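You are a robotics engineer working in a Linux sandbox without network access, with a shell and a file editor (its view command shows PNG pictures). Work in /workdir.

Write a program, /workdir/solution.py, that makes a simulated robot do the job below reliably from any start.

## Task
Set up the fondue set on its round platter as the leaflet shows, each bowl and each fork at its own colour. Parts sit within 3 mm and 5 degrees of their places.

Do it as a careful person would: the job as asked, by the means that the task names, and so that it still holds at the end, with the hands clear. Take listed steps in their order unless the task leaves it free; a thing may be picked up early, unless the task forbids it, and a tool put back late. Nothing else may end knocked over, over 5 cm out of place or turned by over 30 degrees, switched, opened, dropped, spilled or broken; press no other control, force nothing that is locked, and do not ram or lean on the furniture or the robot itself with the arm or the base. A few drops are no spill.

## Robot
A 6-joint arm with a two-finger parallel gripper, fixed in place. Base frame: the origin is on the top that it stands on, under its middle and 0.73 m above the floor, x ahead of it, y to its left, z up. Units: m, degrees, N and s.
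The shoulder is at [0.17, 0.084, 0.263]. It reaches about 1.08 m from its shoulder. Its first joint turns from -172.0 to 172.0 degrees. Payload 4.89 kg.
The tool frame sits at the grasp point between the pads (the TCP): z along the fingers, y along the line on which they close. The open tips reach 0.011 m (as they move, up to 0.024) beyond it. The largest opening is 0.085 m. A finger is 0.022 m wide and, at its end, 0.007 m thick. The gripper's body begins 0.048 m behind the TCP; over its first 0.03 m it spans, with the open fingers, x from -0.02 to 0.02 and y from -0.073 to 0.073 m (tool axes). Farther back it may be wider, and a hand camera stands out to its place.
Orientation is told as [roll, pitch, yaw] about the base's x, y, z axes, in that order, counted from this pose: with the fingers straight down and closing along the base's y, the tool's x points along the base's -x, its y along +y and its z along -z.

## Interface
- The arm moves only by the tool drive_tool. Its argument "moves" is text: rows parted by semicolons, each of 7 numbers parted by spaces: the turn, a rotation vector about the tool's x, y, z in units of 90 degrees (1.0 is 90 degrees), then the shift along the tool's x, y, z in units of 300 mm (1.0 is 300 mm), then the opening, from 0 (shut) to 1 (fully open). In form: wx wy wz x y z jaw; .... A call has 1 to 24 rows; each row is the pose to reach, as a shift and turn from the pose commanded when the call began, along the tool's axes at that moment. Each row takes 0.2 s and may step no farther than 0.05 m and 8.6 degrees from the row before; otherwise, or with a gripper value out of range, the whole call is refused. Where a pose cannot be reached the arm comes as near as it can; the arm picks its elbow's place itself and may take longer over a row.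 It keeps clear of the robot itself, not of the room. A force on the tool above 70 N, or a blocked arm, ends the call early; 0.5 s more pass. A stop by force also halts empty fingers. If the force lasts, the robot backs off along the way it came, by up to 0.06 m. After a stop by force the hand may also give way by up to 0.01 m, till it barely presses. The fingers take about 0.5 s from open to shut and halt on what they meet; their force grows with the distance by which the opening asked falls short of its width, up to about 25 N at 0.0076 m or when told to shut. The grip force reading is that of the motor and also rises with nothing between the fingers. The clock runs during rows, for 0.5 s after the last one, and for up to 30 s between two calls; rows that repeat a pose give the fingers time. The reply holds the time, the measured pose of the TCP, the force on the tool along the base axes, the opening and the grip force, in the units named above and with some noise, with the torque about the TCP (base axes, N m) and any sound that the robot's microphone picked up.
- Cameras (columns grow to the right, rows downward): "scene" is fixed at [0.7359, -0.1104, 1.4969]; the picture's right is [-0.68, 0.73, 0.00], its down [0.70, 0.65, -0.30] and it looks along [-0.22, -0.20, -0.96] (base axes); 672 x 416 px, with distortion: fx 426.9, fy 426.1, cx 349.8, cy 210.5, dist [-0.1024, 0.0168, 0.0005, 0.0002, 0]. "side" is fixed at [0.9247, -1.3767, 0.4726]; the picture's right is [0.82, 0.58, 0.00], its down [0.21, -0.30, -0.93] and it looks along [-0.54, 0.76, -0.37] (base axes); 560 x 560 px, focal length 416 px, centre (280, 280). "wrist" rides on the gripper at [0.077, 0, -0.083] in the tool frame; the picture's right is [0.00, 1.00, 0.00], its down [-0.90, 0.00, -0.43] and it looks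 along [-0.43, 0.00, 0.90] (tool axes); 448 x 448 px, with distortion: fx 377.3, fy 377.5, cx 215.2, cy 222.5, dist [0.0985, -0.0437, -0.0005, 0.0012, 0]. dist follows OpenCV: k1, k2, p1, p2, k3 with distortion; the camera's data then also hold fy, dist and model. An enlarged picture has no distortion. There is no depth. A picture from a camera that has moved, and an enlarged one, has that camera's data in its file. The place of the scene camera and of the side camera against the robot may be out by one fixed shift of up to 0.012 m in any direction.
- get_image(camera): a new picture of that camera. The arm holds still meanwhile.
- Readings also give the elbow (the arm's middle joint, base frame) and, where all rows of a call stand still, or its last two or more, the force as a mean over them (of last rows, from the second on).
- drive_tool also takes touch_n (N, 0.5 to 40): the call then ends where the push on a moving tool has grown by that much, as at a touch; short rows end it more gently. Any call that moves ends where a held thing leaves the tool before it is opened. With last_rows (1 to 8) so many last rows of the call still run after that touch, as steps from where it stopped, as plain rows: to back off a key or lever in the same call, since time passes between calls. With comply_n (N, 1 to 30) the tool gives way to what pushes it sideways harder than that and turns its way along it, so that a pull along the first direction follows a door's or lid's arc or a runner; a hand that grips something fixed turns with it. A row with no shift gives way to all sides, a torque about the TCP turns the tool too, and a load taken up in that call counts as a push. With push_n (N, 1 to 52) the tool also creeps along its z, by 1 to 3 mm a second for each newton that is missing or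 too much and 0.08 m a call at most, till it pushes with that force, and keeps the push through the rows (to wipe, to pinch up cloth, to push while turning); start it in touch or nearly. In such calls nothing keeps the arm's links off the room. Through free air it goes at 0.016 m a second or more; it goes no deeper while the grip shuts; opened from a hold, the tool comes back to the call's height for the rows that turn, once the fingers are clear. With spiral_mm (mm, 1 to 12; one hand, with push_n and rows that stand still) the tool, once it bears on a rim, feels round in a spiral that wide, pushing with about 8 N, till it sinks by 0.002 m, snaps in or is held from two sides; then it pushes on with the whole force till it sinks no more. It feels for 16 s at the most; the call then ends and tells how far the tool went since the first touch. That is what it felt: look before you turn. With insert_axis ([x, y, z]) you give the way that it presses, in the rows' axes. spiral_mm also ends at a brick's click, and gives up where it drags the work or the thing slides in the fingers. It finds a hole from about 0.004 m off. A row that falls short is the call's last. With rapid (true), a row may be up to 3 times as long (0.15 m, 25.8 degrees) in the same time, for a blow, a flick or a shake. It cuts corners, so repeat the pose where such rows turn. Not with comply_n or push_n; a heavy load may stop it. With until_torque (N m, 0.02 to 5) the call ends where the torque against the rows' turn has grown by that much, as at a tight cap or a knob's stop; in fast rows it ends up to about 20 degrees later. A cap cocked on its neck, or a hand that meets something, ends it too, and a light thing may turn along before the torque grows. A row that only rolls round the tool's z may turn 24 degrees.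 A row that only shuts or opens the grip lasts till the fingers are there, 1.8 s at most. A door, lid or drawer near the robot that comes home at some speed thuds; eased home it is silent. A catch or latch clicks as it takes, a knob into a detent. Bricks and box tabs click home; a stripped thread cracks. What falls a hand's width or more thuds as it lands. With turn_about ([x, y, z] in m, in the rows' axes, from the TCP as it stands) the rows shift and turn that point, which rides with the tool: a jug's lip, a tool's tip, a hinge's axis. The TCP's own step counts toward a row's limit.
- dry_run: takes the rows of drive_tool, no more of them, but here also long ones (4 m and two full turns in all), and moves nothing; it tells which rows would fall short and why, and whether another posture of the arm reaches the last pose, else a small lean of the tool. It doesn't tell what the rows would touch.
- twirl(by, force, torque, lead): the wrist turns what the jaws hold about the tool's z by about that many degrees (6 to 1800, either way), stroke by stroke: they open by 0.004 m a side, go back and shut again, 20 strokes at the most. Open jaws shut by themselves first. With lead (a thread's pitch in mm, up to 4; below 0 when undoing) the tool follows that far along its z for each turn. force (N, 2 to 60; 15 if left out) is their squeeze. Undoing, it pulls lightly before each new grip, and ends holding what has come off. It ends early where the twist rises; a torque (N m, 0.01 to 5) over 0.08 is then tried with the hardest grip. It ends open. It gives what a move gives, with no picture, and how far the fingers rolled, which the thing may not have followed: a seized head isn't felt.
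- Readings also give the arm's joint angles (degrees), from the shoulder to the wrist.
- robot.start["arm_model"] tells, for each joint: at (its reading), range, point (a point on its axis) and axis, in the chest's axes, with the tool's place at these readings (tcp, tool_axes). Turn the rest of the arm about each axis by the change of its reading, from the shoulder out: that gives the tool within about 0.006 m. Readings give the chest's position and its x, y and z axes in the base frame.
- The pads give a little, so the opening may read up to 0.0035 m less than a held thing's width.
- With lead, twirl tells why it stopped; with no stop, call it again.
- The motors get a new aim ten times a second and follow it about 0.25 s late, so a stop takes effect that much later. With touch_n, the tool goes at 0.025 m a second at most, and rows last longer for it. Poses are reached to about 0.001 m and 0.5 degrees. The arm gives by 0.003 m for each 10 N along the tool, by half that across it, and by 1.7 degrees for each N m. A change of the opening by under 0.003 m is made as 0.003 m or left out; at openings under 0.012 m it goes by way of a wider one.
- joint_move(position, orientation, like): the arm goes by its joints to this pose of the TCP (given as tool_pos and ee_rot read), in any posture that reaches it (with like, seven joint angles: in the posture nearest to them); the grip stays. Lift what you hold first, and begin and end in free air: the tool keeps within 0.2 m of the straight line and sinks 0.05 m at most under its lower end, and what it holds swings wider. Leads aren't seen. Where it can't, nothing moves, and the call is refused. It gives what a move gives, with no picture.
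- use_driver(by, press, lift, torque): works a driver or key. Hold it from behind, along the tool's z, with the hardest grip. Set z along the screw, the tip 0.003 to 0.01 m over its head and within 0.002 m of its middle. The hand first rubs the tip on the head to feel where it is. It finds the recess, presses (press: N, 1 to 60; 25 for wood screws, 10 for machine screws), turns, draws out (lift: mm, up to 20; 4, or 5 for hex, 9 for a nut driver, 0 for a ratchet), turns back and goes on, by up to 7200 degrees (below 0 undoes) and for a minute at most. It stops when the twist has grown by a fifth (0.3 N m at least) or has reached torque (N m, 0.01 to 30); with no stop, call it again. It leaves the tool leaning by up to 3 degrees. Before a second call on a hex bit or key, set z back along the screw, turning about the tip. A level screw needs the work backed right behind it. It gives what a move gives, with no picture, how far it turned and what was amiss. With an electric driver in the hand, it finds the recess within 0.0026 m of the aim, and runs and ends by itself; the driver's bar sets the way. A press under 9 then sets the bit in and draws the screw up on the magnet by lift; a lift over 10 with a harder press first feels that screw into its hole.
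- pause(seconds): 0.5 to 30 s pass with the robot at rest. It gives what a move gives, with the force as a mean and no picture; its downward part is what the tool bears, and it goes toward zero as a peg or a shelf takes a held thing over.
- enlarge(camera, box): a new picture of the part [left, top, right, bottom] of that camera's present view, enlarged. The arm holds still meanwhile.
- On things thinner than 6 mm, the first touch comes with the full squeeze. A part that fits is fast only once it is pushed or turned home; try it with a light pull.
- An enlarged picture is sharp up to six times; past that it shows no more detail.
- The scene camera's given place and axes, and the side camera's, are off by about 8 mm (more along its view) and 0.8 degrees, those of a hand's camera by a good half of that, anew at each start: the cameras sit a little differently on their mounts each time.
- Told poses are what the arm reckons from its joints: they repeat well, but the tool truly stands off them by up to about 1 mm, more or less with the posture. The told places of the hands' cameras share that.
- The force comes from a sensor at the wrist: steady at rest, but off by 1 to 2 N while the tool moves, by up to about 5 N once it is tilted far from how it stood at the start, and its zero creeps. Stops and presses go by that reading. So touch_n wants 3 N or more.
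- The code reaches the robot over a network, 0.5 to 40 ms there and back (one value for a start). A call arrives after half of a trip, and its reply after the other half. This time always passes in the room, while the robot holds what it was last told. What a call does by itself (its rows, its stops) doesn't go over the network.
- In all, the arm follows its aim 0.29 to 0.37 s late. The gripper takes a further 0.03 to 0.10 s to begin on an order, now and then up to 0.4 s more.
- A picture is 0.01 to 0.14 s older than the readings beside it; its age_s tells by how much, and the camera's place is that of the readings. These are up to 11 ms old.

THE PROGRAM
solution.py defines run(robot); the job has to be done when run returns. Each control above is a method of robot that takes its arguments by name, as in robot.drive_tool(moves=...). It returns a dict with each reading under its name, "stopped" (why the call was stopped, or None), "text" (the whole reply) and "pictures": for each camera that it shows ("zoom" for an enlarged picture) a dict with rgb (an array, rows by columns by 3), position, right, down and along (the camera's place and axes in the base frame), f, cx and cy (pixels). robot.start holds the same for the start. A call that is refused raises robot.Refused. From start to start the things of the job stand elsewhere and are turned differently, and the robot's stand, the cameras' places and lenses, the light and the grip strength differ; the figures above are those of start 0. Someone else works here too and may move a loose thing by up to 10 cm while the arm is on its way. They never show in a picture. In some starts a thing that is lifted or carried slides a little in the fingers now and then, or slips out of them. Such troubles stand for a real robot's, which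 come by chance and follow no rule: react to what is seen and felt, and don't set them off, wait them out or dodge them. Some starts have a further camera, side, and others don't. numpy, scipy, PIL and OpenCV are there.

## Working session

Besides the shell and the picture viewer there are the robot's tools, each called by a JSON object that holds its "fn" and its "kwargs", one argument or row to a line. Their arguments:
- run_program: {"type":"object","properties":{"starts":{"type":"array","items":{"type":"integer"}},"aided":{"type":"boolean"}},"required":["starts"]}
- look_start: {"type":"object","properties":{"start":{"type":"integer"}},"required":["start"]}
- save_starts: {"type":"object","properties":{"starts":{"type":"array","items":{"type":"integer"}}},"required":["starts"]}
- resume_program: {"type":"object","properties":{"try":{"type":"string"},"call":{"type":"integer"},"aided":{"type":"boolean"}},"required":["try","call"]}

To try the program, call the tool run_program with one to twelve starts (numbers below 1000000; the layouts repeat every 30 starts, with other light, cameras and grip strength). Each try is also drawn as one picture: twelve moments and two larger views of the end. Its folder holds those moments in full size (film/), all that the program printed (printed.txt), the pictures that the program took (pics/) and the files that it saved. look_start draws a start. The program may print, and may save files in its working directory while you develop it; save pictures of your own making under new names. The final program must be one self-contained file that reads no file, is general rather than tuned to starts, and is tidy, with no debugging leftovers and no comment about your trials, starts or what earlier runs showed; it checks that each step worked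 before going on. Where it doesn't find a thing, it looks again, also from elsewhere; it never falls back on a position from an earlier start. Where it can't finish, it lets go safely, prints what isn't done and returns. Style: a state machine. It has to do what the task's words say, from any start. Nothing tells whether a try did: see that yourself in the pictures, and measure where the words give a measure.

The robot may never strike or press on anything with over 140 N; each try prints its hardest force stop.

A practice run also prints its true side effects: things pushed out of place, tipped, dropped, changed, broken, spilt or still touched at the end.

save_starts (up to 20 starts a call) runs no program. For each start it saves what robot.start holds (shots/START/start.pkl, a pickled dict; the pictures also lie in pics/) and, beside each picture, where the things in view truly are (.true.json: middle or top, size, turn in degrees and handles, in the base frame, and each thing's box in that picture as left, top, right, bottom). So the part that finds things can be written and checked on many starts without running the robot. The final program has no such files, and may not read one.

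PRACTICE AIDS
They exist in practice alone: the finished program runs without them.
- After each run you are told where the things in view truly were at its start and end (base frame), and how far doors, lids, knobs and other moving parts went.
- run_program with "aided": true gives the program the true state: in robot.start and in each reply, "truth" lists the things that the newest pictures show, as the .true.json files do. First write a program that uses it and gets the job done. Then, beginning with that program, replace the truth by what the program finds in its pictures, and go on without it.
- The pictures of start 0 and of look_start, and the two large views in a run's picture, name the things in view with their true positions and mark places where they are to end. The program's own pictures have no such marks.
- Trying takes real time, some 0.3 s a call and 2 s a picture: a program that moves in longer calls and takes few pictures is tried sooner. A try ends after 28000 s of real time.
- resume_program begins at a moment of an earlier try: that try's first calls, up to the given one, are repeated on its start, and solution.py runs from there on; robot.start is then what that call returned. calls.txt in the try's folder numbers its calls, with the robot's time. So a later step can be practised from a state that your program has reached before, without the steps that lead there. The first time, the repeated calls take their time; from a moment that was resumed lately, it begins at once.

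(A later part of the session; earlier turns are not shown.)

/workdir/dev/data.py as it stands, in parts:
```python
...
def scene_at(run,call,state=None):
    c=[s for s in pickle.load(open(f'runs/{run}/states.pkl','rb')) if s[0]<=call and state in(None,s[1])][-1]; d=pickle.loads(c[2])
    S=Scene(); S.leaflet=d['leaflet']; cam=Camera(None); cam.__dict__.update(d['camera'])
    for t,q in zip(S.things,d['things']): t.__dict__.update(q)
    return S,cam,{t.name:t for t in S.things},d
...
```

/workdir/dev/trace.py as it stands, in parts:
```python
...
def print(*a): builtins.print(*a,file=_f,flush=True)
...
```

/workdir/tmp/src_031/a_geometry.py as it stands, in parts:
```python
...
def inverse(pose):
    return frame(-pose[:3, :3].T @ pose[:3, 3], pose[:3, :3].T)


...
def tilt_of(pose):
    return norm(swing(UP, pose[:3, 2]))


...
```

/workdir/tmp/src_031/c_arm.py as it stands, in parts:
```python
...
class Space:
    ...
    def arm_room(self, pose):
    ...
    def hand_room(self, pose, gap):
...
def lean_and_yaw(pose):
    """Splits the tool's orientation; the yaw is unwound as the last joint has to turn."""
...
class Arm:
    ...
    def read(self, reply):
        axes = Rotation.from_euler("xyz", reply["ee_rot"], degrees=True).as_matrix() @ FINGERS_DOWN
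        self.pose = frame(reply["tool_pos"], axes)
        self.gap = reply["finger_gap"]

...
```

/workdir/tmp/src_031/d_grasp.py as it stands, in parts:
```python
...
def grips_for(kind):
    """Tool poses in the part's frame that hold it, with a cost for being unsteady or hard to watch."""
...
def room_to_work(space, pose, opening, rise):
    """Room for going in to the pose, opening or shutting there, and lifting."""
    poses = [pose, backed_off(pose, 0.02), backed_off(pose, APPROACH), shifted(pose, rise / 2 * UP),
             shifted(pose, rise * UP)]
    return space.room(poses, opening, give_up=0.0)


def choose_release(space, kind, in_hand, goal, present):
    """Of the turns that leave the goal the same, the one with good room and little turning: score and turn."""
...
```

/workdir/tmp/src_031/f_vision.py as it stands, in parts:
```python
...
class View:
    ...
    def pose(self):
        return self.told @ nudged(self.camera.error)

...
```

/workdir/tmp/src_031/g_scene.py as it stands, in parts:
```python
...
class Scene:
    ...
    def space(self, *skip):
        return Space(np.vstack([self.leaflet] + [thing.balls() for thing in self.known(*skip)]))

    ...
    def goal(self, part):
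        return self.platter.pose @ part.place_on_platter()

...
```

```bash
cd /workdir && sed -n 128,178p runs/031_start124/trace.txt | cut -c1-200; cat src/d_grasp.py; cat dev/data.py
```

```text
 392 CHECK     cpu 0.7 purple fork [ 186.3 -535.1   21.1] t0.6 gap 25.1  err [4.2 0.9 0.6 0. ] placed True
 397 CHOOSE    cpu 0.4 green fork [ 376.1 -252.4    8.3] t0.0 gap 25.1 [vs truth [0.1 0.6 0.3] y0.0 t0]
 397 APPROACH  cpu 0.3 green fork [ 377.3 -252.8    8.1] t0.2 gap 25.1 [vs truth [ 1.  -0.2  0.1] y0.0 t0] lean [-0. -0.] yaw -187
 400 GRASP     cpu 0.1 green fork [ 377.3 -252.8    8.1] t0.2 gap 12.5 [vs truth [2.  0.8 0.1] y0.0 t0]
 404 LIFT      cpu 0.3 green fork [ 376.1 -252.7   82.6] t0.4 gap 12.5 [vs truth [ 0.4 -0.4 -0.4] y0.0 t0]
 407 CARRY     cpu 0.7 green fork [ 408.9 -415.6  102.1] t0.1 gap 12.5 [vs truth [1.1 0.3 0.1] y0.0 t0] lean [-0. -0.] yaw -181
 412 INSERT    cpu 0.4 green fork [ 409.  -415.1   89.1] t0.0 gap 12.5 [vs truth [-2.1  0.9 67.1] y0.0 t1]
 419 RELEASE   cpu 0.0 green fork [ 409.  -415.4   22. ] t0.0 gap 25.1 [vs truth [-2.   0.6 -0. ] y0.0 t1]
 421 CHECK     cpu 0.7 green fork [ 409.6 -415.3   21.2] t0.8 gap 25.1 [vs truth [ 0.1  0.8 -0.8] y0.0 t1] err [3.8 0.7 0.8 0. ] placed True
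 427 CHOOSE    cpu 0.3 white fork [ 390.5 -133.3    8.3] t0.0 gap 25.1 [vs truth [-1.5  0.8  0.3] y0.0 t1]
 427 APPROACH  cpu 0.3 white fork [ 390.1 -133.     8.4] t1.4 gap 25.1 [vs truth [0.8 0.4 0.4] y0.0 t1] lean [ -2. -15.] yaw -187
 430 GRASP     cpu 0.1 white fork [ 390.1 -133.     8.4] t1.4 gap 12.5 [vs truth [0.8 0.4 0.4] y0.0 t1]
 434 LIFT      cpu 0.2 white fork [ 389.4 -133.1   82.9] t1.8 gap 12.5 [vs truth [ 0.8  0.  -0.1] y0.0 t2]
 437 CARRY     cpu 0.7 white fork [ 294.9 -600.9  102.4] t0.3 gap 12.5 [vs truth [ 1.8 -0.2  0.4] y0.0 t0] lean [ -0. -15.] yaw -181
 442 INSERT    cpu 0.3 white fork [ 293.4 -600.9   89.2] t0.4 gap 12.5 [vs truth [-3.  -0.3 67.2] y0.0 t0]
 449 RELEASE   cpu 0.0 white fork [ 294.9 -601.    22. ] t0.0 gap 25.1 [vs truth [7.9 0.  0. ] y0.0 t5]
 451 CHECK     cpu 0.8 white fork [ 295.7 -601.3   21.3] t4.3 gap 25.1 [vs truth [ 0.1 -0.3 -1. ] y0.0 t5] err [16.9  1.3  4.3  0. ] placed False
 457 STRAIGHTEN cpu 0.0 white fork [ 295.7 -601.3   21.3] t4.3 gap 12.5 [vs truth [-9.9 -0.3 -1. ] y0.0 t1]
 463 RELEASE   cpu 0.0 white fork [ 295.2 -600.9   22. ] t0.0 gap 25.1 [vs truth [-4.8  0.1 -0. ] y0.0 t2]
 465 CHECK     cpu 0.7 white fork [ 294.4 -601.2   21.2] t2.7 gap 25.1 [vs truth [-0.2  0.  -0.9] y0.0 t2] err [9.9 0.9 2.7 0. ] placed False
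 471 STRAIGHTEN cpu 0.0 white fork [ 294.4 -601.2   21.2] t2.7 gap 12.5 [vs truth [ 2.8  0.  -0.9] y0.0 t1]
 477 RELEASE   cpu 0.0 white fork [ 295.3 -600.8   21.9] t0.0 gap 25.1 [vs truth [-2.7  0.1 -0.1] y0.0 t1]
 479 CHECK     cpu 0.6 white fork [ 295.8 -601.2   21.3] t1.1 gap 25.1 [vs truth [ 0.1 -0.1 -0.7] y0.0 t1] err [5.  0.7 1.1 0. ] placed False
 485 STRAIGHTEN cpu 0.0 white fork [ 295.8 -601.2   21.3] t1.1 gap 12.5 [vs truth [ 0.1 -0.1 -0.7] y0.0 t1]
 491 RELEASE   cpu 0.0 white fork [ 295.3 -600.9   22. ] t0.0 gap 25.1 [vs truth [-2.7  0.1 -0. ] y0.0 t1]
 493 CHECK     cpu 0.6 white fork [ 296.3 -601.2   21. ] t0.9 gap 25.1 [vs truth [ 0.2  0.1 -1. ] y0.0 t1] err [5.  0.9 0.9 0. ] placed False
 499 STRAIGHTEN cpu 0.0 white fork [ 296.3 -601.2   21. ] t0.9 gap 12.5 [vs truth [ 1.2  0.1 -1. ] y0.0 t1]
 505 RELEASE   cpu 0.0 white fork [ 295.  -600.9   21.9] t0.0 gap 25.1 [vs truth [-2.   0.1 -0.1] y0.0 t1]
 507 CHECK     cpu 0.7 white fork [ 295.2 -601.6   21.3] t1.0 gap 25.1 [vs truth [ 0.2 -0.4 -0.8] y0.0 t1] err [4.  0.7 1.  0. ] placed True
 513 CHOOSE    cpu 0.2 red fork [ 385.7 -173.     8.3] t0.0 gap 25.1 [vs truth [-1.3  1.   0.3] y0.0 t1]
 513 APPROACH  cpu 0.3 red fork [ 385.5 -173.2    8.3] t1.4 gap 25.1 [vs truth [1.2 0.2 0.3] y0.0 t1] lean [-0. -0.] yaw -187
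 516 GRASP     cpu 0.1 red fork [ 385.5 -173.2    8.3] t1.4 gap 12.5 [vs truth [1.2 0.2 0.3] y0.0 t1]
 520 LIFT      cpu 0.5 red fork [ 384.5 -173.    83.9] t1.8 gap 12.5 [vs truth [ 0.9  0.1 -0.2] y0.0 t1]
 524 CARRY     cpu 0.6 red fork [ 191.3 -410.   101.3] t0.2 gap 12.5 [vs truth [1.1 0.3 0.3] y0.0 t0] lean [-0. -0.] yaw -181
 529 INSERT    cpu 0.3 red fork [ 191.1 -408.6   89.9] t0.2 gap 12.5 [vs truth [-1.8 -0.1 67.9] y0.0 t1]
 536 RELEASE   cpu 0.0 red fork [ 191.6 -409.4   22. ] t0.0 gap 25.1 [vs truth [-3.4  0.6 -0. ] y0.0 t2]
 538 CHECK     cpu 0.7 red fork [ 191.7 -409.4   21.2] t2.0 gap 25.1 [vs truth [ 0.7  0.1 -0.9] y0.0 t2] err [8.3 0.9 2.  0. ] placed False
 544 STRAIGHTEN cpu 0.0 red fork [ 191.7 -409.4   21.2] t2.0 gap 12.5 [vs truth [ 1.7 -0.9 -0.9] y0.0 t1]
 550 RELEASE   cpu 0.0 red fork [ 191.6 -409.    21.9] t0.0 gap 25.1 [vs truth [-2.4  1.  -0.1] y0.0 t1]
 552 CHECK     cpu 0.7 red fork [ 195.  -409.    21.1] t0.4 gap 25.1 [vs truth [ 1.6  0.3 -0.9] y0.0 t1] err [4.8 0.9 0.4 0. ] placed True
 558 CHOOSE    cpu 0.1 blue fork [395.3 -93.5   8.3] t0.0 gap 25.1 [vs truth [ 1.3 -4.5  0.3] y0.0 t3]
APPROACH: there is no room to take hold of the blue fork
 558 APPROACH  cpu 0.3 blue fork [396.8 -95.3   8.4] t3.2 gap 25.1 [vs truth [ 0.7 -0.2  0.2] y0.0 t3] lean [ -2. -15.] yaw -187
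 561 RECOVER   cpu 0.0 blue fork [396.8 -95.3   8.4] t3.2 gap 25.1 [vs truth [ 0.7 -0.2  0.2] y0.0 t3]
 565 SURVEY    cpu 0.4 doubt: 
 569 SURVEY    cpu 0.0 doubt: 
 569 CHOOSE    cpu 0.0 
 569 CHOOSE    cpu 0.0 
 569 PULL_RACK cpu 0.1 rack [ 413. -156.    0.] yaw -6.9 pulled 0.162
 578 SURVEY    cpu 0.2 doubt: 
 582 SURVEY    cpu 0.0 doubt: 


# ------------------------------------------------------------------ choosing how to hold a part

# Width between the pads, opening on the way in, and the lowest level the finger tips may reach.
GRIPS = dict(burner=(0.058, 0.070, 0.011), top=(0.031, 0.046, 0.0115), bowl=(0.058, 0.070, 0.013),
             stand=(0.014, 0.034, 0.062), pot=(0.0065, 0.026, 0.060), ring=(0.055, 0.072, 0.0165),
             fork=(0.012, 0.025, 0.198))
APPROACH = 0.06


def grips_for(kind):
    """Tool poses in the part's frame that hold it, with a cost for being unsteady or hard to watch."""
    width, _, floor = GRIPS[kind]
    pitches = dict(fork=(8, 15), ring=(15, 25, 35, 45, 52)).get(kind, (15, 25, 35, 45))
    yaws = dict(fork=(90, 270), ring=range(0, 360, 6)).get(kind, range(0, 360, 15))
    for pitch in (0, *pitches, *np.negative(pitches)):
        lean = np.radians(pitch)
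        height = floor + finger_reach(width) * np.cos(lean) + 0.011 * abs(np.sin(lean))
        cost = abs(pitch) / 45 + max(-pitch, 0) / 20
        for yaw in yaws:
            if kind not in ("stand", "pot"):
                yield hand_pose(height * UP, yaw, pitch), cost
            elif kind == "stand" or abs(wrap(yaw)) > 40:
                for side in (90, -90):
                    hides_handle = kind == "pot" and not 0 < wrap(yaw) * side / 90 < 65
                    rim = LEG_CIRCLE if kind == "stand" else 0.061
                    yield hand_pose(polar(rim, yaw, height), yaw + side, pitch), cost + hides_handle


def backed_off(pose, distance):
    return shifted(pose, -distance * pose[:3, 2])


def room_to_work(space, pose, opening, rise):
    """Room for going in to the pose, opening or shutting there, and lifting."""
    poses = [pose, backed_off(pose, 0.02), backed_off(pose, APPROACH), shifted(pose, rise / 2 * UP),
             shifted(pose, rise * UP)]
    return space.room(poses, opening, give_up=0.0)


def choose_release(space, kind, in_hand, goal, present):
    """Of the turns that leave the goal the same, the one with good room and little turning: score and turn."""
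    best = (-np.inf, None)
    present_yaw = lean_and_yaw(present)[1]
    for turn in range(0, 360, SYMMETRY[kind] or 15):
        pose = goal @ spun(turn) @ inverse(in_hand)
        room = room_to_work(space, pose, GRIPS[kind][1], 0.07)
        askew = kind == "fork" and turn % 90 != 0
        score = min(room, 0.012) / 0.003 - abs(lean_and_yaw(pose)[1] - present_yaw) / 240 - askew
        if room > 0 and score > best[0]:
            best = (score, turn)
    return best


def choose_grip(space, thing, goal, present):
    """The grip that leaves the most room both where the part is and where it is to go: score and grip."""
    present_yaw = lean_and_yaw(present)[1]
    ranked = []
    for grip, cost in grips_for(thing.kind):
        pose = thing.pose @ grip
        room = room_to_work(space, pose, GRIPS[thing.kind][1], 0.07)
        if room > 0:
            cost += abs(lean_and_yaw(pose)[1] - present_yaw) / 480
            cost += 0.8 * sum(norm(pose[:3, :3] - axes) < 0.3 for axes in thing.failed_grips)
            ranked.append((min(room, 0.012) / 0.003 - cost, grip))
    best, best_score = None, -np.inf
    for score, grip in sorted(ranked, key=lambda entry: -entry[0])[:80]:
        if score + 4 <= best_score + 0.15:
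            break
        score += choose_release(space, thing.kind, inverse(grip), goal, thing.pose @ grip)[0]
        if score > best_score:
            best, best_score = grip, score
    return best_score, best
import pickle,glob,sys,time
sys.path.insert(0,'dev')
for f in sorted(glob.glob('src/[a-g]_*.py')): exec(compile(open(f).read(),f,'exec'))
from mont import mont
np.set_printoptions(suppress=True,precision=2,linewidth=160)
NAMES={'burner':'spirit burner','top':'burner top','stand':'iron pot stand','pot':'fondue pot','ring':'splash ring','platter':'fondue platter'}
TH=dict(burner=.03,top=.023,bowl=.036,stand=.088,pot=.085,ring=.028,fork=.23,platter=.082)
RUNS=['014_start16']+[f'016_start{s}' for s in (31,32,35,38,39,44)]
def load(run): return [(t,r) for t,r in pickle.load(open(f'runs/{run}/log.pkl','rb')) if 'wrist' in r['pictures'] or ('zoom' in r['pictures'] and r['pictures']['zoom']['rgb'].shape[0]==448)]
def mkview(r,cam):
    p=list(r['pictures'].values())[0]
    if cam.mount is None: cam.mount=inverse(r['tool'])@told_pose(p)
    return View(p,r['gap'],cam)
def truth(r,name):
    kind=name.split()[-1]; n=NAMES.get(kind) or name.replace(' bowl',' sauce bowl').replace(' fork',' fondue fork')
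    for q in r['truth']:
        if q['name']==n: return spun(q['yaw'],q['centre'])@frame([-.048*(kind=="pot"),0,-TH[kind]/2]),q['tilt']
    return None,None
def draw(v,items,k=2,box=None):
    im=cv2.resize(v.rgb,None,fx=k,fy=k,interpolation=cv2.INTER_CUBIC)
    for shape,pose,*o in items:
        for u in (v.edges(shape,pose,*o)[1]+.5)*k-.5: cv2.circle(im,tuple(int(round(a*16)) for a in u),16,(0,255,255),-1,cv2.LINE_AA,4)
    return im
def loadcam(run):
    c=Camera(None); c.error=pickle.load(open('tmp/cams.pkl','rb'))[run]; return c
def scene_at(run,call,state=None):
    c=[s for s in pickle.load(open(f'runs/{run}/states.pkl','rb')) if s[0]<=call and state in(None,s[1])][-1]; d=pickle.loads(c[2])
    S=Scene(); S.leaflet=d['leaflet']; cam=Camera(None); cam.__dict__.update(d['camera'])
    for t,q in zip(S.things,d['things']): t.__dict__.update(q)
    return S,cam,{t.name:t for t in S.things},d
_L={}
def pics(run,a,b=None):
    if run not in _L: _L.clear(); _L[run]=pickle.load(open(f'runs/{run}/log.pkl','rb'))
    return [(t,r) for t,r in _L[run] if a<=int(t.split('_')[0])<=(b or a)]
def views(run,cam,a,b=None): return [mkview(r,cam) for t,r in pics(run,a,b)]
```

View /workdir/runs/031_start124/film.png

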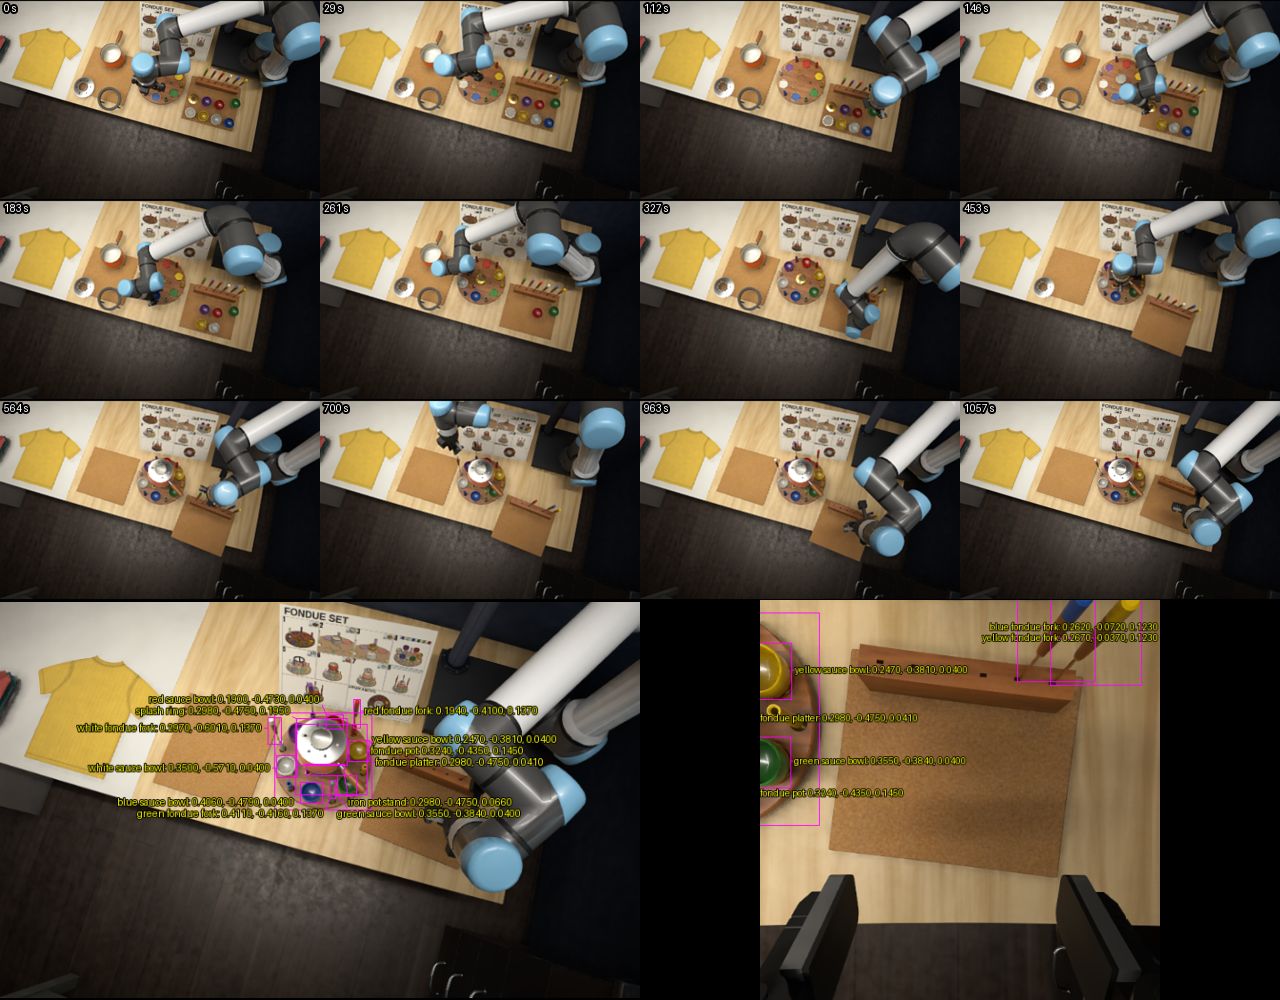

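```bash
cd /workdir && cat src/c_arm.py | sed -n 1,175p; cat src/b_parts.py | sed -n 1,111p
```

```text
# ------------------------------------------------------------------ the arm's shape and its clearance

FULL_OPENING = 0.085
SHOULDER = np.array([0.06, 0.0, 0.263])
UPPER_ARM, FOREARM = 0.425, 0.392
LINK_RADII = np.array([0.080, 0.080, 0.065, 0.060, 0.046])
ARM_MARGIN = 0.008
MAST_ANGLE = -105.0


def posture(pose):
    """Joint angles (1, 2, 4, 5, 6, 7) and the links' end points, or None out of reach."""
    tcp, x, y, z = pose[:3, 3], pose[:3, 0], pose[:3, 1], pose[:3, 2]
    wrist = tcp - 0.242 * z - SHOULDER
    if np.hypot(*wrist[:2]) < 0.2:
        return None
    j1 = np.arctan2(wrist[1], wrist[0]) - np.arcsin(0.134 / np.hypot(*wrist[:2]))
    ahead = np.array([np.cos(j1), np.sin(j1), 0])
    side = np.array([-ahead[1], ahead[0], 0])
    if abs(z @ side) > 0.95:
        return None
    link = unit(z[2] * -ahead + (z @ ahead) * UP)
    knuckle = wrist - 0.1 * link
    out, up = knuckle @ ahead, knuckle[2]
    bend = (out ** 2 + up ** 2 - UPPER_ARM ** 2 - FOREARM ** 2) / (2 * UPPER_ARM * FOREARM)
    if not -0.92 < bend < 0.965:
        return None
    j4 = np.arccos(bend)
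    j2 = np.arctan2(out, up) - np.arctan2(FOREARM * np.sin(j4), UPPER_ARM + FOREARM * bend)
    j5 = j2 + j4 + np.arctan2(link[2], link @ ahead)
    joints = np.degrees([j1, j2, j4, j5, np.arccos(z @ side), np.arctan2(y @ link, -x @ link)])
    if joints[0] < MAST_ANGLE or abs(joints[5]) > 168 or not -55 < joints[3] < 200:
        return None
    elbow = UPPER_ARM * (np.sin(j2) * ahead + np.cos(j2) * UP)
    links = [(0.138 * side, elbow + 0.138 * side), (elbow + 0.007 * side, knuckle - 0.127 * side),
             (knuckle - 0.127 * side, knuckle), (knuckle, wrist), (wrist, wrist + 0.11 * z)]
    return joints, np.array(links) + SHOULDER


def finger_reach(gap):
    """How far the finger tips stand out beyond the TCP."""
    return np.sqrt(0.0572 ** 2 - (gap / 2 - 0.005) ** 2) - 0.0332


def hand_boxes(gap):
    """Boxes in the tool frame, for y >= 0: pad, finger, linkage, body and camera mount."""
    tip, half = finger_reach(gap), gap / 2
    boxes = np.array([[-0.011, half, tip - 0.02, 0.011, half + 0.010, tip],
                      [-0.012, half, tip - 0.04, 0.012, half + 0.016, tip - 0.018],
                      [-0.020, max(half - 0.012, 0), -0.05, 0.020, half + 0.031, tip - 0.036],
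                      [-0.020, -0.1, -0.100, 0.020, 0.062 + 0.13 * gap, -0.048],
                      [-0.042, -0.1, -0.150, 0.042, 0.042, -0.075],
                      [-0.064, -0.1, -0.116, 0.103, 0.024, -0.072]])
    return boxes[:, :3], boxes[:, 3:]


def load_distance(solids, points):
    """Signed distances from points, given in a part's frame, to that part."""
    nearest = []
    for start, end, radius in solids:
        length = norm(end - start)
        along = (points - start) @ (end - start) / length
        across = norm(points - start - np.outer(along / length, end - start), axis=1)
        outside = np.stack([across - radius, np.maximum(-along, along - length)], 1)
        nearest.append(norm(np.maximum(outside, 0), axis=1) + np.minimum(outside.max(1), 0))
    return np.min(nearest, 0)


class Space:
    """Tells how much room the arm, the hand and a held part have among the obstacles."""

    def __init__(self, balls):
        self.points, self.radii = balls[:, :3], balls[:, 3]

    def arm_room(self, pose):
        found = posture(pose)
        if found is None:
            return -1.0
        room = 1.0
        for (start, end), radius in zip(found[1], LINK_RADII):
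            low = min(start[2], end[2])
            near = self.points[:, 2] > low - radius - 0.05
            gaps = line_distance(self.points[near], start, end) - self.radii[near]
            room = min(room, gaps.min(initial=low - TRAY_TOP) - radius - ARM_MARGIN)
        return room

    def hand_room(self, pose, gap):
        low, high = hand_boxes(gap)
        local = apply(inverse(pose), self.points)
        local[:, 1] = abs(local[:, 1])
        near = (abs(local - [0.02, 0, -0.06]) < [0.14, 0.13, 0.14]).all(1)
        gaps = box_distance(local[near], low, high).min(1) - self.radii[near]
        rise = pose[2, :3] * [1, -np.sign(pose[2, 1]), 1]
        lowest = pose[2, 3] + (np.where(rise > 0, low, high) @ rise).min()
        return gaps.min(initial=lowest + 0.005)

    def load_room(self, pose, kind):
        local = apply(inverse(pose), self.points)
        near = norm(local, axis=1) < 0.3
        gaps = load_distance(SOLIDS[kind], local[near]) - self.radii[near]
        balls = OUTLINES[kind]
        return gaps.min(initial=(apply(pose, balls[:, :3])[:, 2] - balls[:, 3]).min() - TRAY_TOP)

    def room(self, poses, gap, load=None, give_up=-0.02):
        """The least room along the poses; load is (kind, the part's pose in the tool frame)."""
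        least = 1.0
        for pose in poses:
            least = min(least, self.arm_room(pose))
            if least > give_up:
                least = min(least, self.hand_room(pose, gap))
            if least > give_up and load:
                least = min(least, self.load_room(pose @ load[1], load[0]))
            if least <= give_up:
                break
        return least


def lean_and_yaw(pose):
    """Splits the tool's orientation; the yaw is unwound as the last joint has to turn."""
    lean = swing(-UP, pose[:3, 2])
    yaw = azimuth(rotation(-lean) @ -pose[:3, 0])
    wrist = pose[:3, 3] - 0.242 * pose[:3, 2] - SHOULDER
    found = posture(pose)
    natural = found[0][0] - found[0][5] if found else azimuth(wrist) - 15
    return lean, natural + wrap(yaw - natural)


def between(start, end, step=0.045, turn=8.0):
    """Poses along the straight way from one pose (left out) to another."""
    (lean0, yaw0), (lean1, yaw1) = lean_and_yaw(start), lean_and_yaw(end)
    shift = end[:3, 3] - start[:3, 3]
    count = int(max(norm(shift) / step, (abs(yaw1 - yaw0) + norm(lean1 - lean0)) / turn) + 0.999)
    return [frame(start[:3, 3] + f * shift,
                  rotation(lean0 + f * (lean1 - lean0)) @ rotation((yaw0 + f * (yaw1 - yaw0)) * UP) @ FINGERS_DOWN)
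            for f in np.linspace(0, 1, max(count, 1) + 1)[1:]]


def along_way(corners, step=0.045, turn=8.0):
    return [pose for start, end in zip(corners, corners[1:]) for pose in between(start, end, step, turn)]


def detours(start, end):
    """Corners to put between two poses, from the shortest way to ever wider ones."""
    def at_height(pose, z):
        return shifted(pose, max(z - pose[2, 3], 0) * UP)

    yield []
    low, middle = min(start[2, 3], end[2, 3]), (start[:3, 3] + end[:3, 3]) / 2
    for z in low + np.array([0.015, 0.035, 0.07, 0.12, 0.18, 0.25, 0.32]):
        above_start, above_end = at_height(start, z), at_height(end, z)
        yield [above_start, above_end]
        halfway = between(above_start, above_end, 0.01)
        for out in (0.07, 0.15):
            yield [above_start, shifted(halfway[len(halfway) // 2], [out, 0, 0]), above_end]
    random = np.random.default_rng(0)
    for _ in range(120):
        z = low + random.uniform(0.02, 0.32)
        via = [*(middle[:2] + random.normal([0.06, 0], 0.1)), z]
        yield [at_height(start, z * random.integers(2)), frame(via, start[:3, :3]),
               frame(via, end[:3, :3]), at_height(end, z * random.integers(2))]


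def find_way(space, start, end, gap, load=None):
    """Corners of a short way between two poses, or None. Only near its ends may it be tight."""
    ends = [(pose[:3, 3], max(space.room([pose], gap, load), -0.03)) for pose in (start, end)]
    if ends[1][1] < 0:
        return None
    for wanted in (0.014, 0.004):
        for vias in detours(start, end):
            corners = [start]
            for pose in vias + [end]:
                if not np.allclose(pose, corners[-1], atol=1e-4):
                    corners.append(pose)


# ------------------------------------------------------------------ the set, as the leaflet shows it

SEAT_ANGLE = dict(red=90, purple=150, white=210, blue=270, yellow=30, green=330)
TUBE_ANGLE = dict(red=60, purple=120, white=180, blue=240, yellow=0, green=300)
LEG_ANGLES = (0, 120, 240)
SEAT_CIRCLE, TUBE_CIRCLE, LEG_CIRCLE = 0.1077, 0.1257, 0.059
PLATTER_TOP, TUBE_TOP = 0.022, 0.082
RACK_TOP, TRAY_TOP, FORK_LENGTH = 0.068, 0.008, 0.230
SLOTS = np.linspace(-0.1, 0.1, 6)
TRAY = (-0.035, 0.234, -0.154, 0.154)
LARGE = ("stand", "pot", "ring")


def on_leaflet(aside, up):
    """A point of the leaflet, a board that slopes back from its foot."""
    return np.array([-up / 2, aside, up * np.sqrt(0.75)])


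def upright(radius, bottom, top, at=(0, 0, 0)):
    return np.array(at) + bottom * UP, np.array(at) + top * UP, radius


# Rough solids for keeping clear: cylinders given by both ends and the radius.
SOLIDS = dict(
    burner=[upright(0.029, 0, 0.030)],
    top=[upright(0.030, 0, 0.009), upright(0.016, 0.009, 0.023)],
    bowl=[upright(0.029, 0, 0.036)],
    stand=[upright(0.066, 0.078, 0.088)] + [upright(0.004, 0, 0.08, polar(LEG_CIRCLE, a)) for a in LEG_ANGLES],
    pot=[upright(0.070, 0, 0.068), upright(0.064, 0.068, 0.085),
         (polar(0.07, 0, 0.0565), polar(0.16, 0, 0.0565), 0.012)],
    ring=[upright(0.064, 0, 0.014), upright(0.028, 0.014, 0.028)],
    fork=[upright(0.004, 0, 0.14), upright(0.0065, 0.14, FORK_LENGTH)],
    platter=[upright(0.145, 0.015, 0.024)]
    + [upright(0.0075, 0.02, TUBE_TOP, polar(TUBE_CIRCLE, a)) for a in TUBE_ANGLE.values()],
    rack=[(np.array([x, -0.124, z]), np.array([x, 0.124, z]), 0.009) for x in (-0.009, 0.009)
          for z in (0.02, 0.04, 0.06)],
    leaflet=[(on_leaflet(-0.215, up), on_leaflet(0.215, up), 0.006) for up in np.linspace(0, 0.3, 11)]
    + [upright(0.006, 0, on_leaflet(aside, up)[2], on_leaflet(aside, up) * [1, 1, 0])
       for aside in (-0.21, 0.21) for up in np.linspace(0.05, 0.3, 6)],
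)
# Smallest turn about its axis that leaves a part looking the same (0: any turn does).
SYMMETRY = dict(burner=0, top=45, bowl=0, stand=120, pot=360, ring=60, fork=0, platter=360, rack=360, leaflet=360)
HEIGHT = dict(burner=0.030, top=0.023, bowl=0.036, stand=0.088, pot=0.085, ring=0.028, fork=FORK_LENGTH,
              platter=PLATTER_TOP, rack=RACK_TOP, leaflet=0.0)


def outline(solids):
    """Balls (x, y, z, radius) that trace the surface of a set of cylinders."""
    balls = []
    for start, end, radius in solids:
        count, inset = int(norm(end - start) / 0.014) + 2, 0.6 * radius * unit(end - start)
        if radius <= 0.012:
            balls += [[*level, radius] for level in np.linspace(start + inset, end - inset, count)]
            continue
        levels = np.linspace(start, end, count)
        rings = [(level, radius) for level in levels] + [(end, r) for r in np.arange(0.01, radius - 0.01, 0.025)]
        for level, r in rings:
            balls += [[*point, 0.001] for point in circle(r, int(r / 0.0022) + 6, level)]
    return np.array(balls)


OUTLINES = {kind: outline(solids) for kind, solids in SOLIDS.items()}
EXTENT = {kind: norm(balls[:, :3], axis=1).max() + 0.012 for kind, balls in OUTLINES.items()}


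def top_of(kind, pose):
    return apply(pose, HEIGHT[kind] * UP)


def middle_of(kind, pose):
    return apply(pose, HEIGHT[kind] / 2 * UP)


class Thing:
    """A loose thing and where it was last seen."""

    def __init__(self, kind, colour=None):
        self.kind, self.colour = kind, colour
        self.name = f"{colour} {kind}" if colour else kind
        self.pose = None
        self.placed = False
        self.in_doubt = True
        self.looks = self.tries = 0
        self.failed_grips = []

    @property
    def position(self):
        return self.pose[:3, 3]

    @property
    def middle(self):
        return middle_of(self.kind, self.pose)

    @property
    def top(self):
        return top_of(self.kind, self.pose)

    def balls(self):
        balls = OUTLINES[self.kind]
        return np.c_[apply(self.pose, balls[:, :3]), balls[:, 3]]

    def place_on_platter(self):
        """The thing's goal in the platter's frame."""
        if self.kind == "bowl":
            return frame(polar(SEAT_CIRCLE, SEAT_ANGLE[self.colour], PLATTER_TOP))
        if self.kind == "fork":
            return frame(polar(TUBE_CIRCLE, TUBE_ANGLE[self.colour], PLATTER_TOP))
        height = dict(burner=0.0, top=0.0235, stand=0.0, pot=0.0805, ring=0.159)[self.kind]
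        return spun(SEAT_ANGLE["green"] if self.kind == "pot" else 0, (PLATTER_TOP + height) * UP)
```

```bash
cd /workdir && cat > tmp/a124.py <<'E'
exec(open('dev/data.py').read())
for call in (558,582):
    S,cam,N,d=scene_at('031_start124',call,'APPROACH' if call==558 else 'CHOOSE')
    print(call)
    for n in ('blue fork','yellow fork'):
        t=N[n]; print(n,t.position*1e3,t.top*1e3,tilt_of(t.pose))
    for n in ('blue fork','yellow fork'):
        t=N[n]; sp=S.space(t)
        for grip,cost in grips_for('fork'):
            p=t.pose@grip
            print(n,lean_and_yaw(p), 'room %.1f'%(1e3*room_to_work(sp,p,.025,.07)), 'hand %.1f arm %.1f'%(sp.hand_room(p,.025)*1e3, sp.arm_room(p)*1e3), choose_release(sp,'fork',inverse(grip),S.goal(t),p))
E
python3 tmp/a124.py; grep -n "def space" -A16 src/g_scene.py; grep -n "def goal" -A8 src/g_scene.py
```

```text
558
blue fork [395.35 -93.54   8.27] [395.33 -93.53 238.27] 0.004039454015287563
yellow fork [400.15 -53.83   8.27] [400.13 -53.82 238.27] 0.004039454015287563
blue fork (array([-0., -0.,  0.]), np.float64(-186.89742681407847)) room 1.9 hand 1.9 arm 167.0 (np.float64(3.977924351972736), 0)
blue fork (array([-0., -0.,  0.]), np.float64(-6.89742681407844)) room 1.9 hand 1.9 arm 167.0 (np.float64(3.977924351972736), 0)
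blue fork (array([-0.96, -7.95,  0.  ]), np.float64(-186.89736039059832)) room 3.2 hand 3.2 arm 167.0 (np.float64(3.9779246930761807), 0)
blue fork (array([ 0.96,  7.94, -0.  ]), np.float64(-6.897493237240305)) room 3.2 hand 3.2 arm 167.0 (np.float64(3.9779240108706295), 0)
blue fork (array([ -1.8, -14.9,   0. ]), np.float64(-186.89730175710375)) room 4.0 hand 4.0 arm 167.0 (np.float64(3.9779249941755905), 0)
blue fork (array([ 1.8 , 14.89, -0.  ]), np.float64(-6.897551869924978)) room 4.0 hand 4.0 arm 167.0 (np.float64(3.977923709774626), 0)
blue fork (array([ 0.96,  7.94, -0.  ]), np.float64(-186.8974932372403)) room 3.2 hand 3.2 arm 167.0 (np.float64(3.9779240108706295), 0)
blue fork (array([-0.96, -7.95,  0.  ]), np.float64(-6.897360390598294)) room 3.2 hand 3.2 arm 167.0 (np.float64(3.977924693076181), 0)
blue fork (array([ 1.8 , 14.89, -0.  ]), np.float64(-186.897551869925)) room 4.0 hand 4.0 arm 167.0 (np.float64(3.977923709774626), 0)
blue fork (array([ -1.8, -14.9,   0. ]), np.float64(-6.897301757103712)) room 4.0 hand 4.0 arm 167.0 (np.float64(3.977924994175591), 0)
yellow fork (array([-0., -0.,  0.]), np.float64(-186.8974268140785)) room 1.9 hand 1.9 arm 167.0 (np.float64(3.9779243519727356), 0)
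yellow fork (array([-0., -0.,  0.]), np.float64(-6.897426814078461)) room 1.9 hand 1.9 arm 167.0 (np.float64(3.977924351972736), 0)
yellow fork (array([-0.96, -7.95,  0.  ]), np.float64(-186.8973603905983)) room 3.2 hand 3.2 arm 167.0 (np.float64(3.9779246930761807), 0)
yellow fork (array([ 0.96,  7.94, -0.  ]), np.float64(-6.897493237240322)) room 3.2 hand 3.2 arm 167.0 (np.float64(3.9779240108706295), 0)
yellow fork (array([ -1.8, -14.9,   0. ]), np.float64(-186.89730175710366)) room 4.0 hand 4.0 arm 167.0 (np.float64(3.977924994175591), 0)
yellow fork (array([ 1.8 , 14.89, -0.  ]), np.float64(-6.897551869925)) room 4.0 hand 4.0 arm 167.0 (np.float64(3.977923709774626), 0)
yellow fork (array([ 0.96,  7.94, -0.  ]), np.float64(-186.89749323724027)) room 3.2 hand 3.2 arm 167.0 (np.float64(3.9779240108706295), 0)
yellow fork (array([-0.96, -7.95,  0.  ]), np.float64(-6.897360390598312)) room 3.2 hand 3.2 arm 167.0 (np.float64(3.977924693076181), 0)
yellow fork (array([ 1.8 , 14.89, -0.  ]), np.float64(-186.89755186992494)) room 4.0 hand 4.0 arm 167.0 (np.float64(3.977923709774626), 0)
yellow fork (array([ -1.8, -14.9,   0. ]), np.float64(-6.89730175710373)) room 4.0 hand 4.0 arm 167.0 (np.float64(3.977924994175591), 0)
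582
blue fork [422.62 -97.58   7.98] [418.54 -85.57 237.63] 3.1615453741100397
yellow fork [427.03 -57.06   8.23] [427.01 -57.06 238.23] 0.004371346128168171
blue fork (array([-2.99, -1.02,  0.  ]), np.float64(-186.98027624793025)) room -5.5 hand -5.5 arm 167.0 (np.float64(3.9775791459983534), 0)
blue fork (array([-2.99, -1.02,  0.  ]), np.float64(-6.9802762479302665)) room -5.5 hand -5.5 arm 167.0 (np.float64(3.9775791459983534), 0)
blue fork (array([-3.95, -8.96,  0.  ]), np.float64(-186.78092621178206)) room -5.5 hand -5.5 arm 167.0 (np.float64(3.9784098354879154), 0)
blue fork (array([-2.  ,  6.92,  0.  ]), np.float64(-7.179292372255617)) room -5.5 hand -5.5 arm 167.0 (np.float64(3.976749847808066), 0)
blue fork (array([ -4.75, -15.92,   0.  ]), np.float64(-186.6046790892341)) room -5.5 hand -5.5 arm 167.0 (np.float64(3.979144255291714), 0)
blue fork (array([-1.11, 13.87,  0.  ]), np.float64(-7.354689820184415)) room -5.5 hand -5.5 arm 167.0 (np.float64(3.9760189683152114), 0)
blue fork (array([-2.  ,  6.92,  0.  ]), np.float64(-187.1792923722556)) room -5.5 hand -5.5 arm 167.0 (np.float64(3.976749847808066), 0)
blue fork (array([-3.95, -8.96,  0.  ]), np.float64(-6.780926211782127)) room -5.5 hand -5.5 arm 167.0 (np.float64(3.978409835487915), 0)
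blue fork (array([-1.11, 13.87,  0.  ]), np.float64(-187.35468982018438)) room -5.5 hand -5.5 arm 167.0 (np.float64(3.976018968315212), 0)
blue fork (array([ -4.75, -15.92,   0.  ]), np.float64(-6.60467908923415)) room -5.5 hand -5.5 arm 167.0 (np.float64(3.9791442552917142), 0)
yellow fork (array([-0., -0.,  0.]), np.float64(-186.98371262263163)) room -5.5 hand -5.5 arm 167.0 (np.float64(3.9775648277704305), 0)
yellow fork (array([-0., -0.,  0.]), np.float64(-6.983712622631579)) room -5.5 hand -5.5 arm 167.0 (np.float64(3.9775648277704314), 0)
yellow fork (array([-0.97, -7.94,  0.  ]), np.float64(-186.9837176138196)) room -5.5 hand -5.5 arm 167.0 (np.float64(3.9775648713127585), 0)
yellow fork (array([ 0.97,  7.94, -0.  ]), np.float64(-6.983707631470168)) room -5.5 hand -5.5 arm 167.0 (np.float64(3.977564784228005), 0)
yellow fork (array([ -1.82, -14.89,   0.  ]), np.float64(-186.98372201965546)) room -5.5 hand -5.5 arm 167.0 (np.float64(3.977564909748292), 0)
yellow fork (array([ 1.82, 14.88, -0.  ]), np.float64(-6.983703225702115)) room -5.5 hand -5.5 arm 167.0 (np.float64(3.977564745792221), 0)
yellow fork (array([ 0.97,  7.94, -0.  ]), np.float64(-186.9837076314702)) room -5.5 hand -5.5 arm 167.0 (np.float64(3.977564784228005), 0)
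yellow fork (array([-0.97, -7.94,  0.  ]), np.float64(-6.983717613819632)) room -5.5 hand -5.5 arm 167.0 (np.float64(3.977564871312759), 0)
yellow fork (array([ 1.82, 14.88, -0.  ]), np.float64(-186.98370322570213)) room -5.5 hand -5.5 arm 167.0 (np.float64(3.977564745792221), 0)
yellow fork (array([ -1.82, -14.89,   0.  ]), np.float64(-6.983722019655435)) room -5.5 hand -5.5 arm 167.0 (np.float64(3.977564909748292), 0)
56:    def space(self, *skip):
57-        return Space(np.vstack([self.leaflet] + [thing.balls() for thing in self.known(*skip)]))
58-
59-    def others(self, thing):
60-        return [(other.kind, other.pose) for other in self.known(thing)]
61-
62-    def goal(self, part):
63-        return self.platter.pose @ part.place_on_platter()
64-
65-    def shape(self, thing):
66-        if thing is not self.platter:
67-            return SHAPES[thing.kind]
68-        return platter_shape(tuple(bowl.colour for bowl in self.of_kind("bowl") if not bowl.placed),
69-                             not self.parts[0].placed)
70-
71-    def tray_margin(self, point):
72-        """How far within the tray's edges the point lies."""
62:    def goal(self, part):
63-        return self.platter.pose @ part.place_on_platter()
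64-
65-    def shape(self, thing):
66-        if thing is not self.platter:
67-            return SHAPES[thing.kind]
68-        return platter_shape(tuple(bowl.colour for bowl in self.of_kind("bowl") if not bowl.placed),
69-                             not self.parts[0].placed)
70-
```

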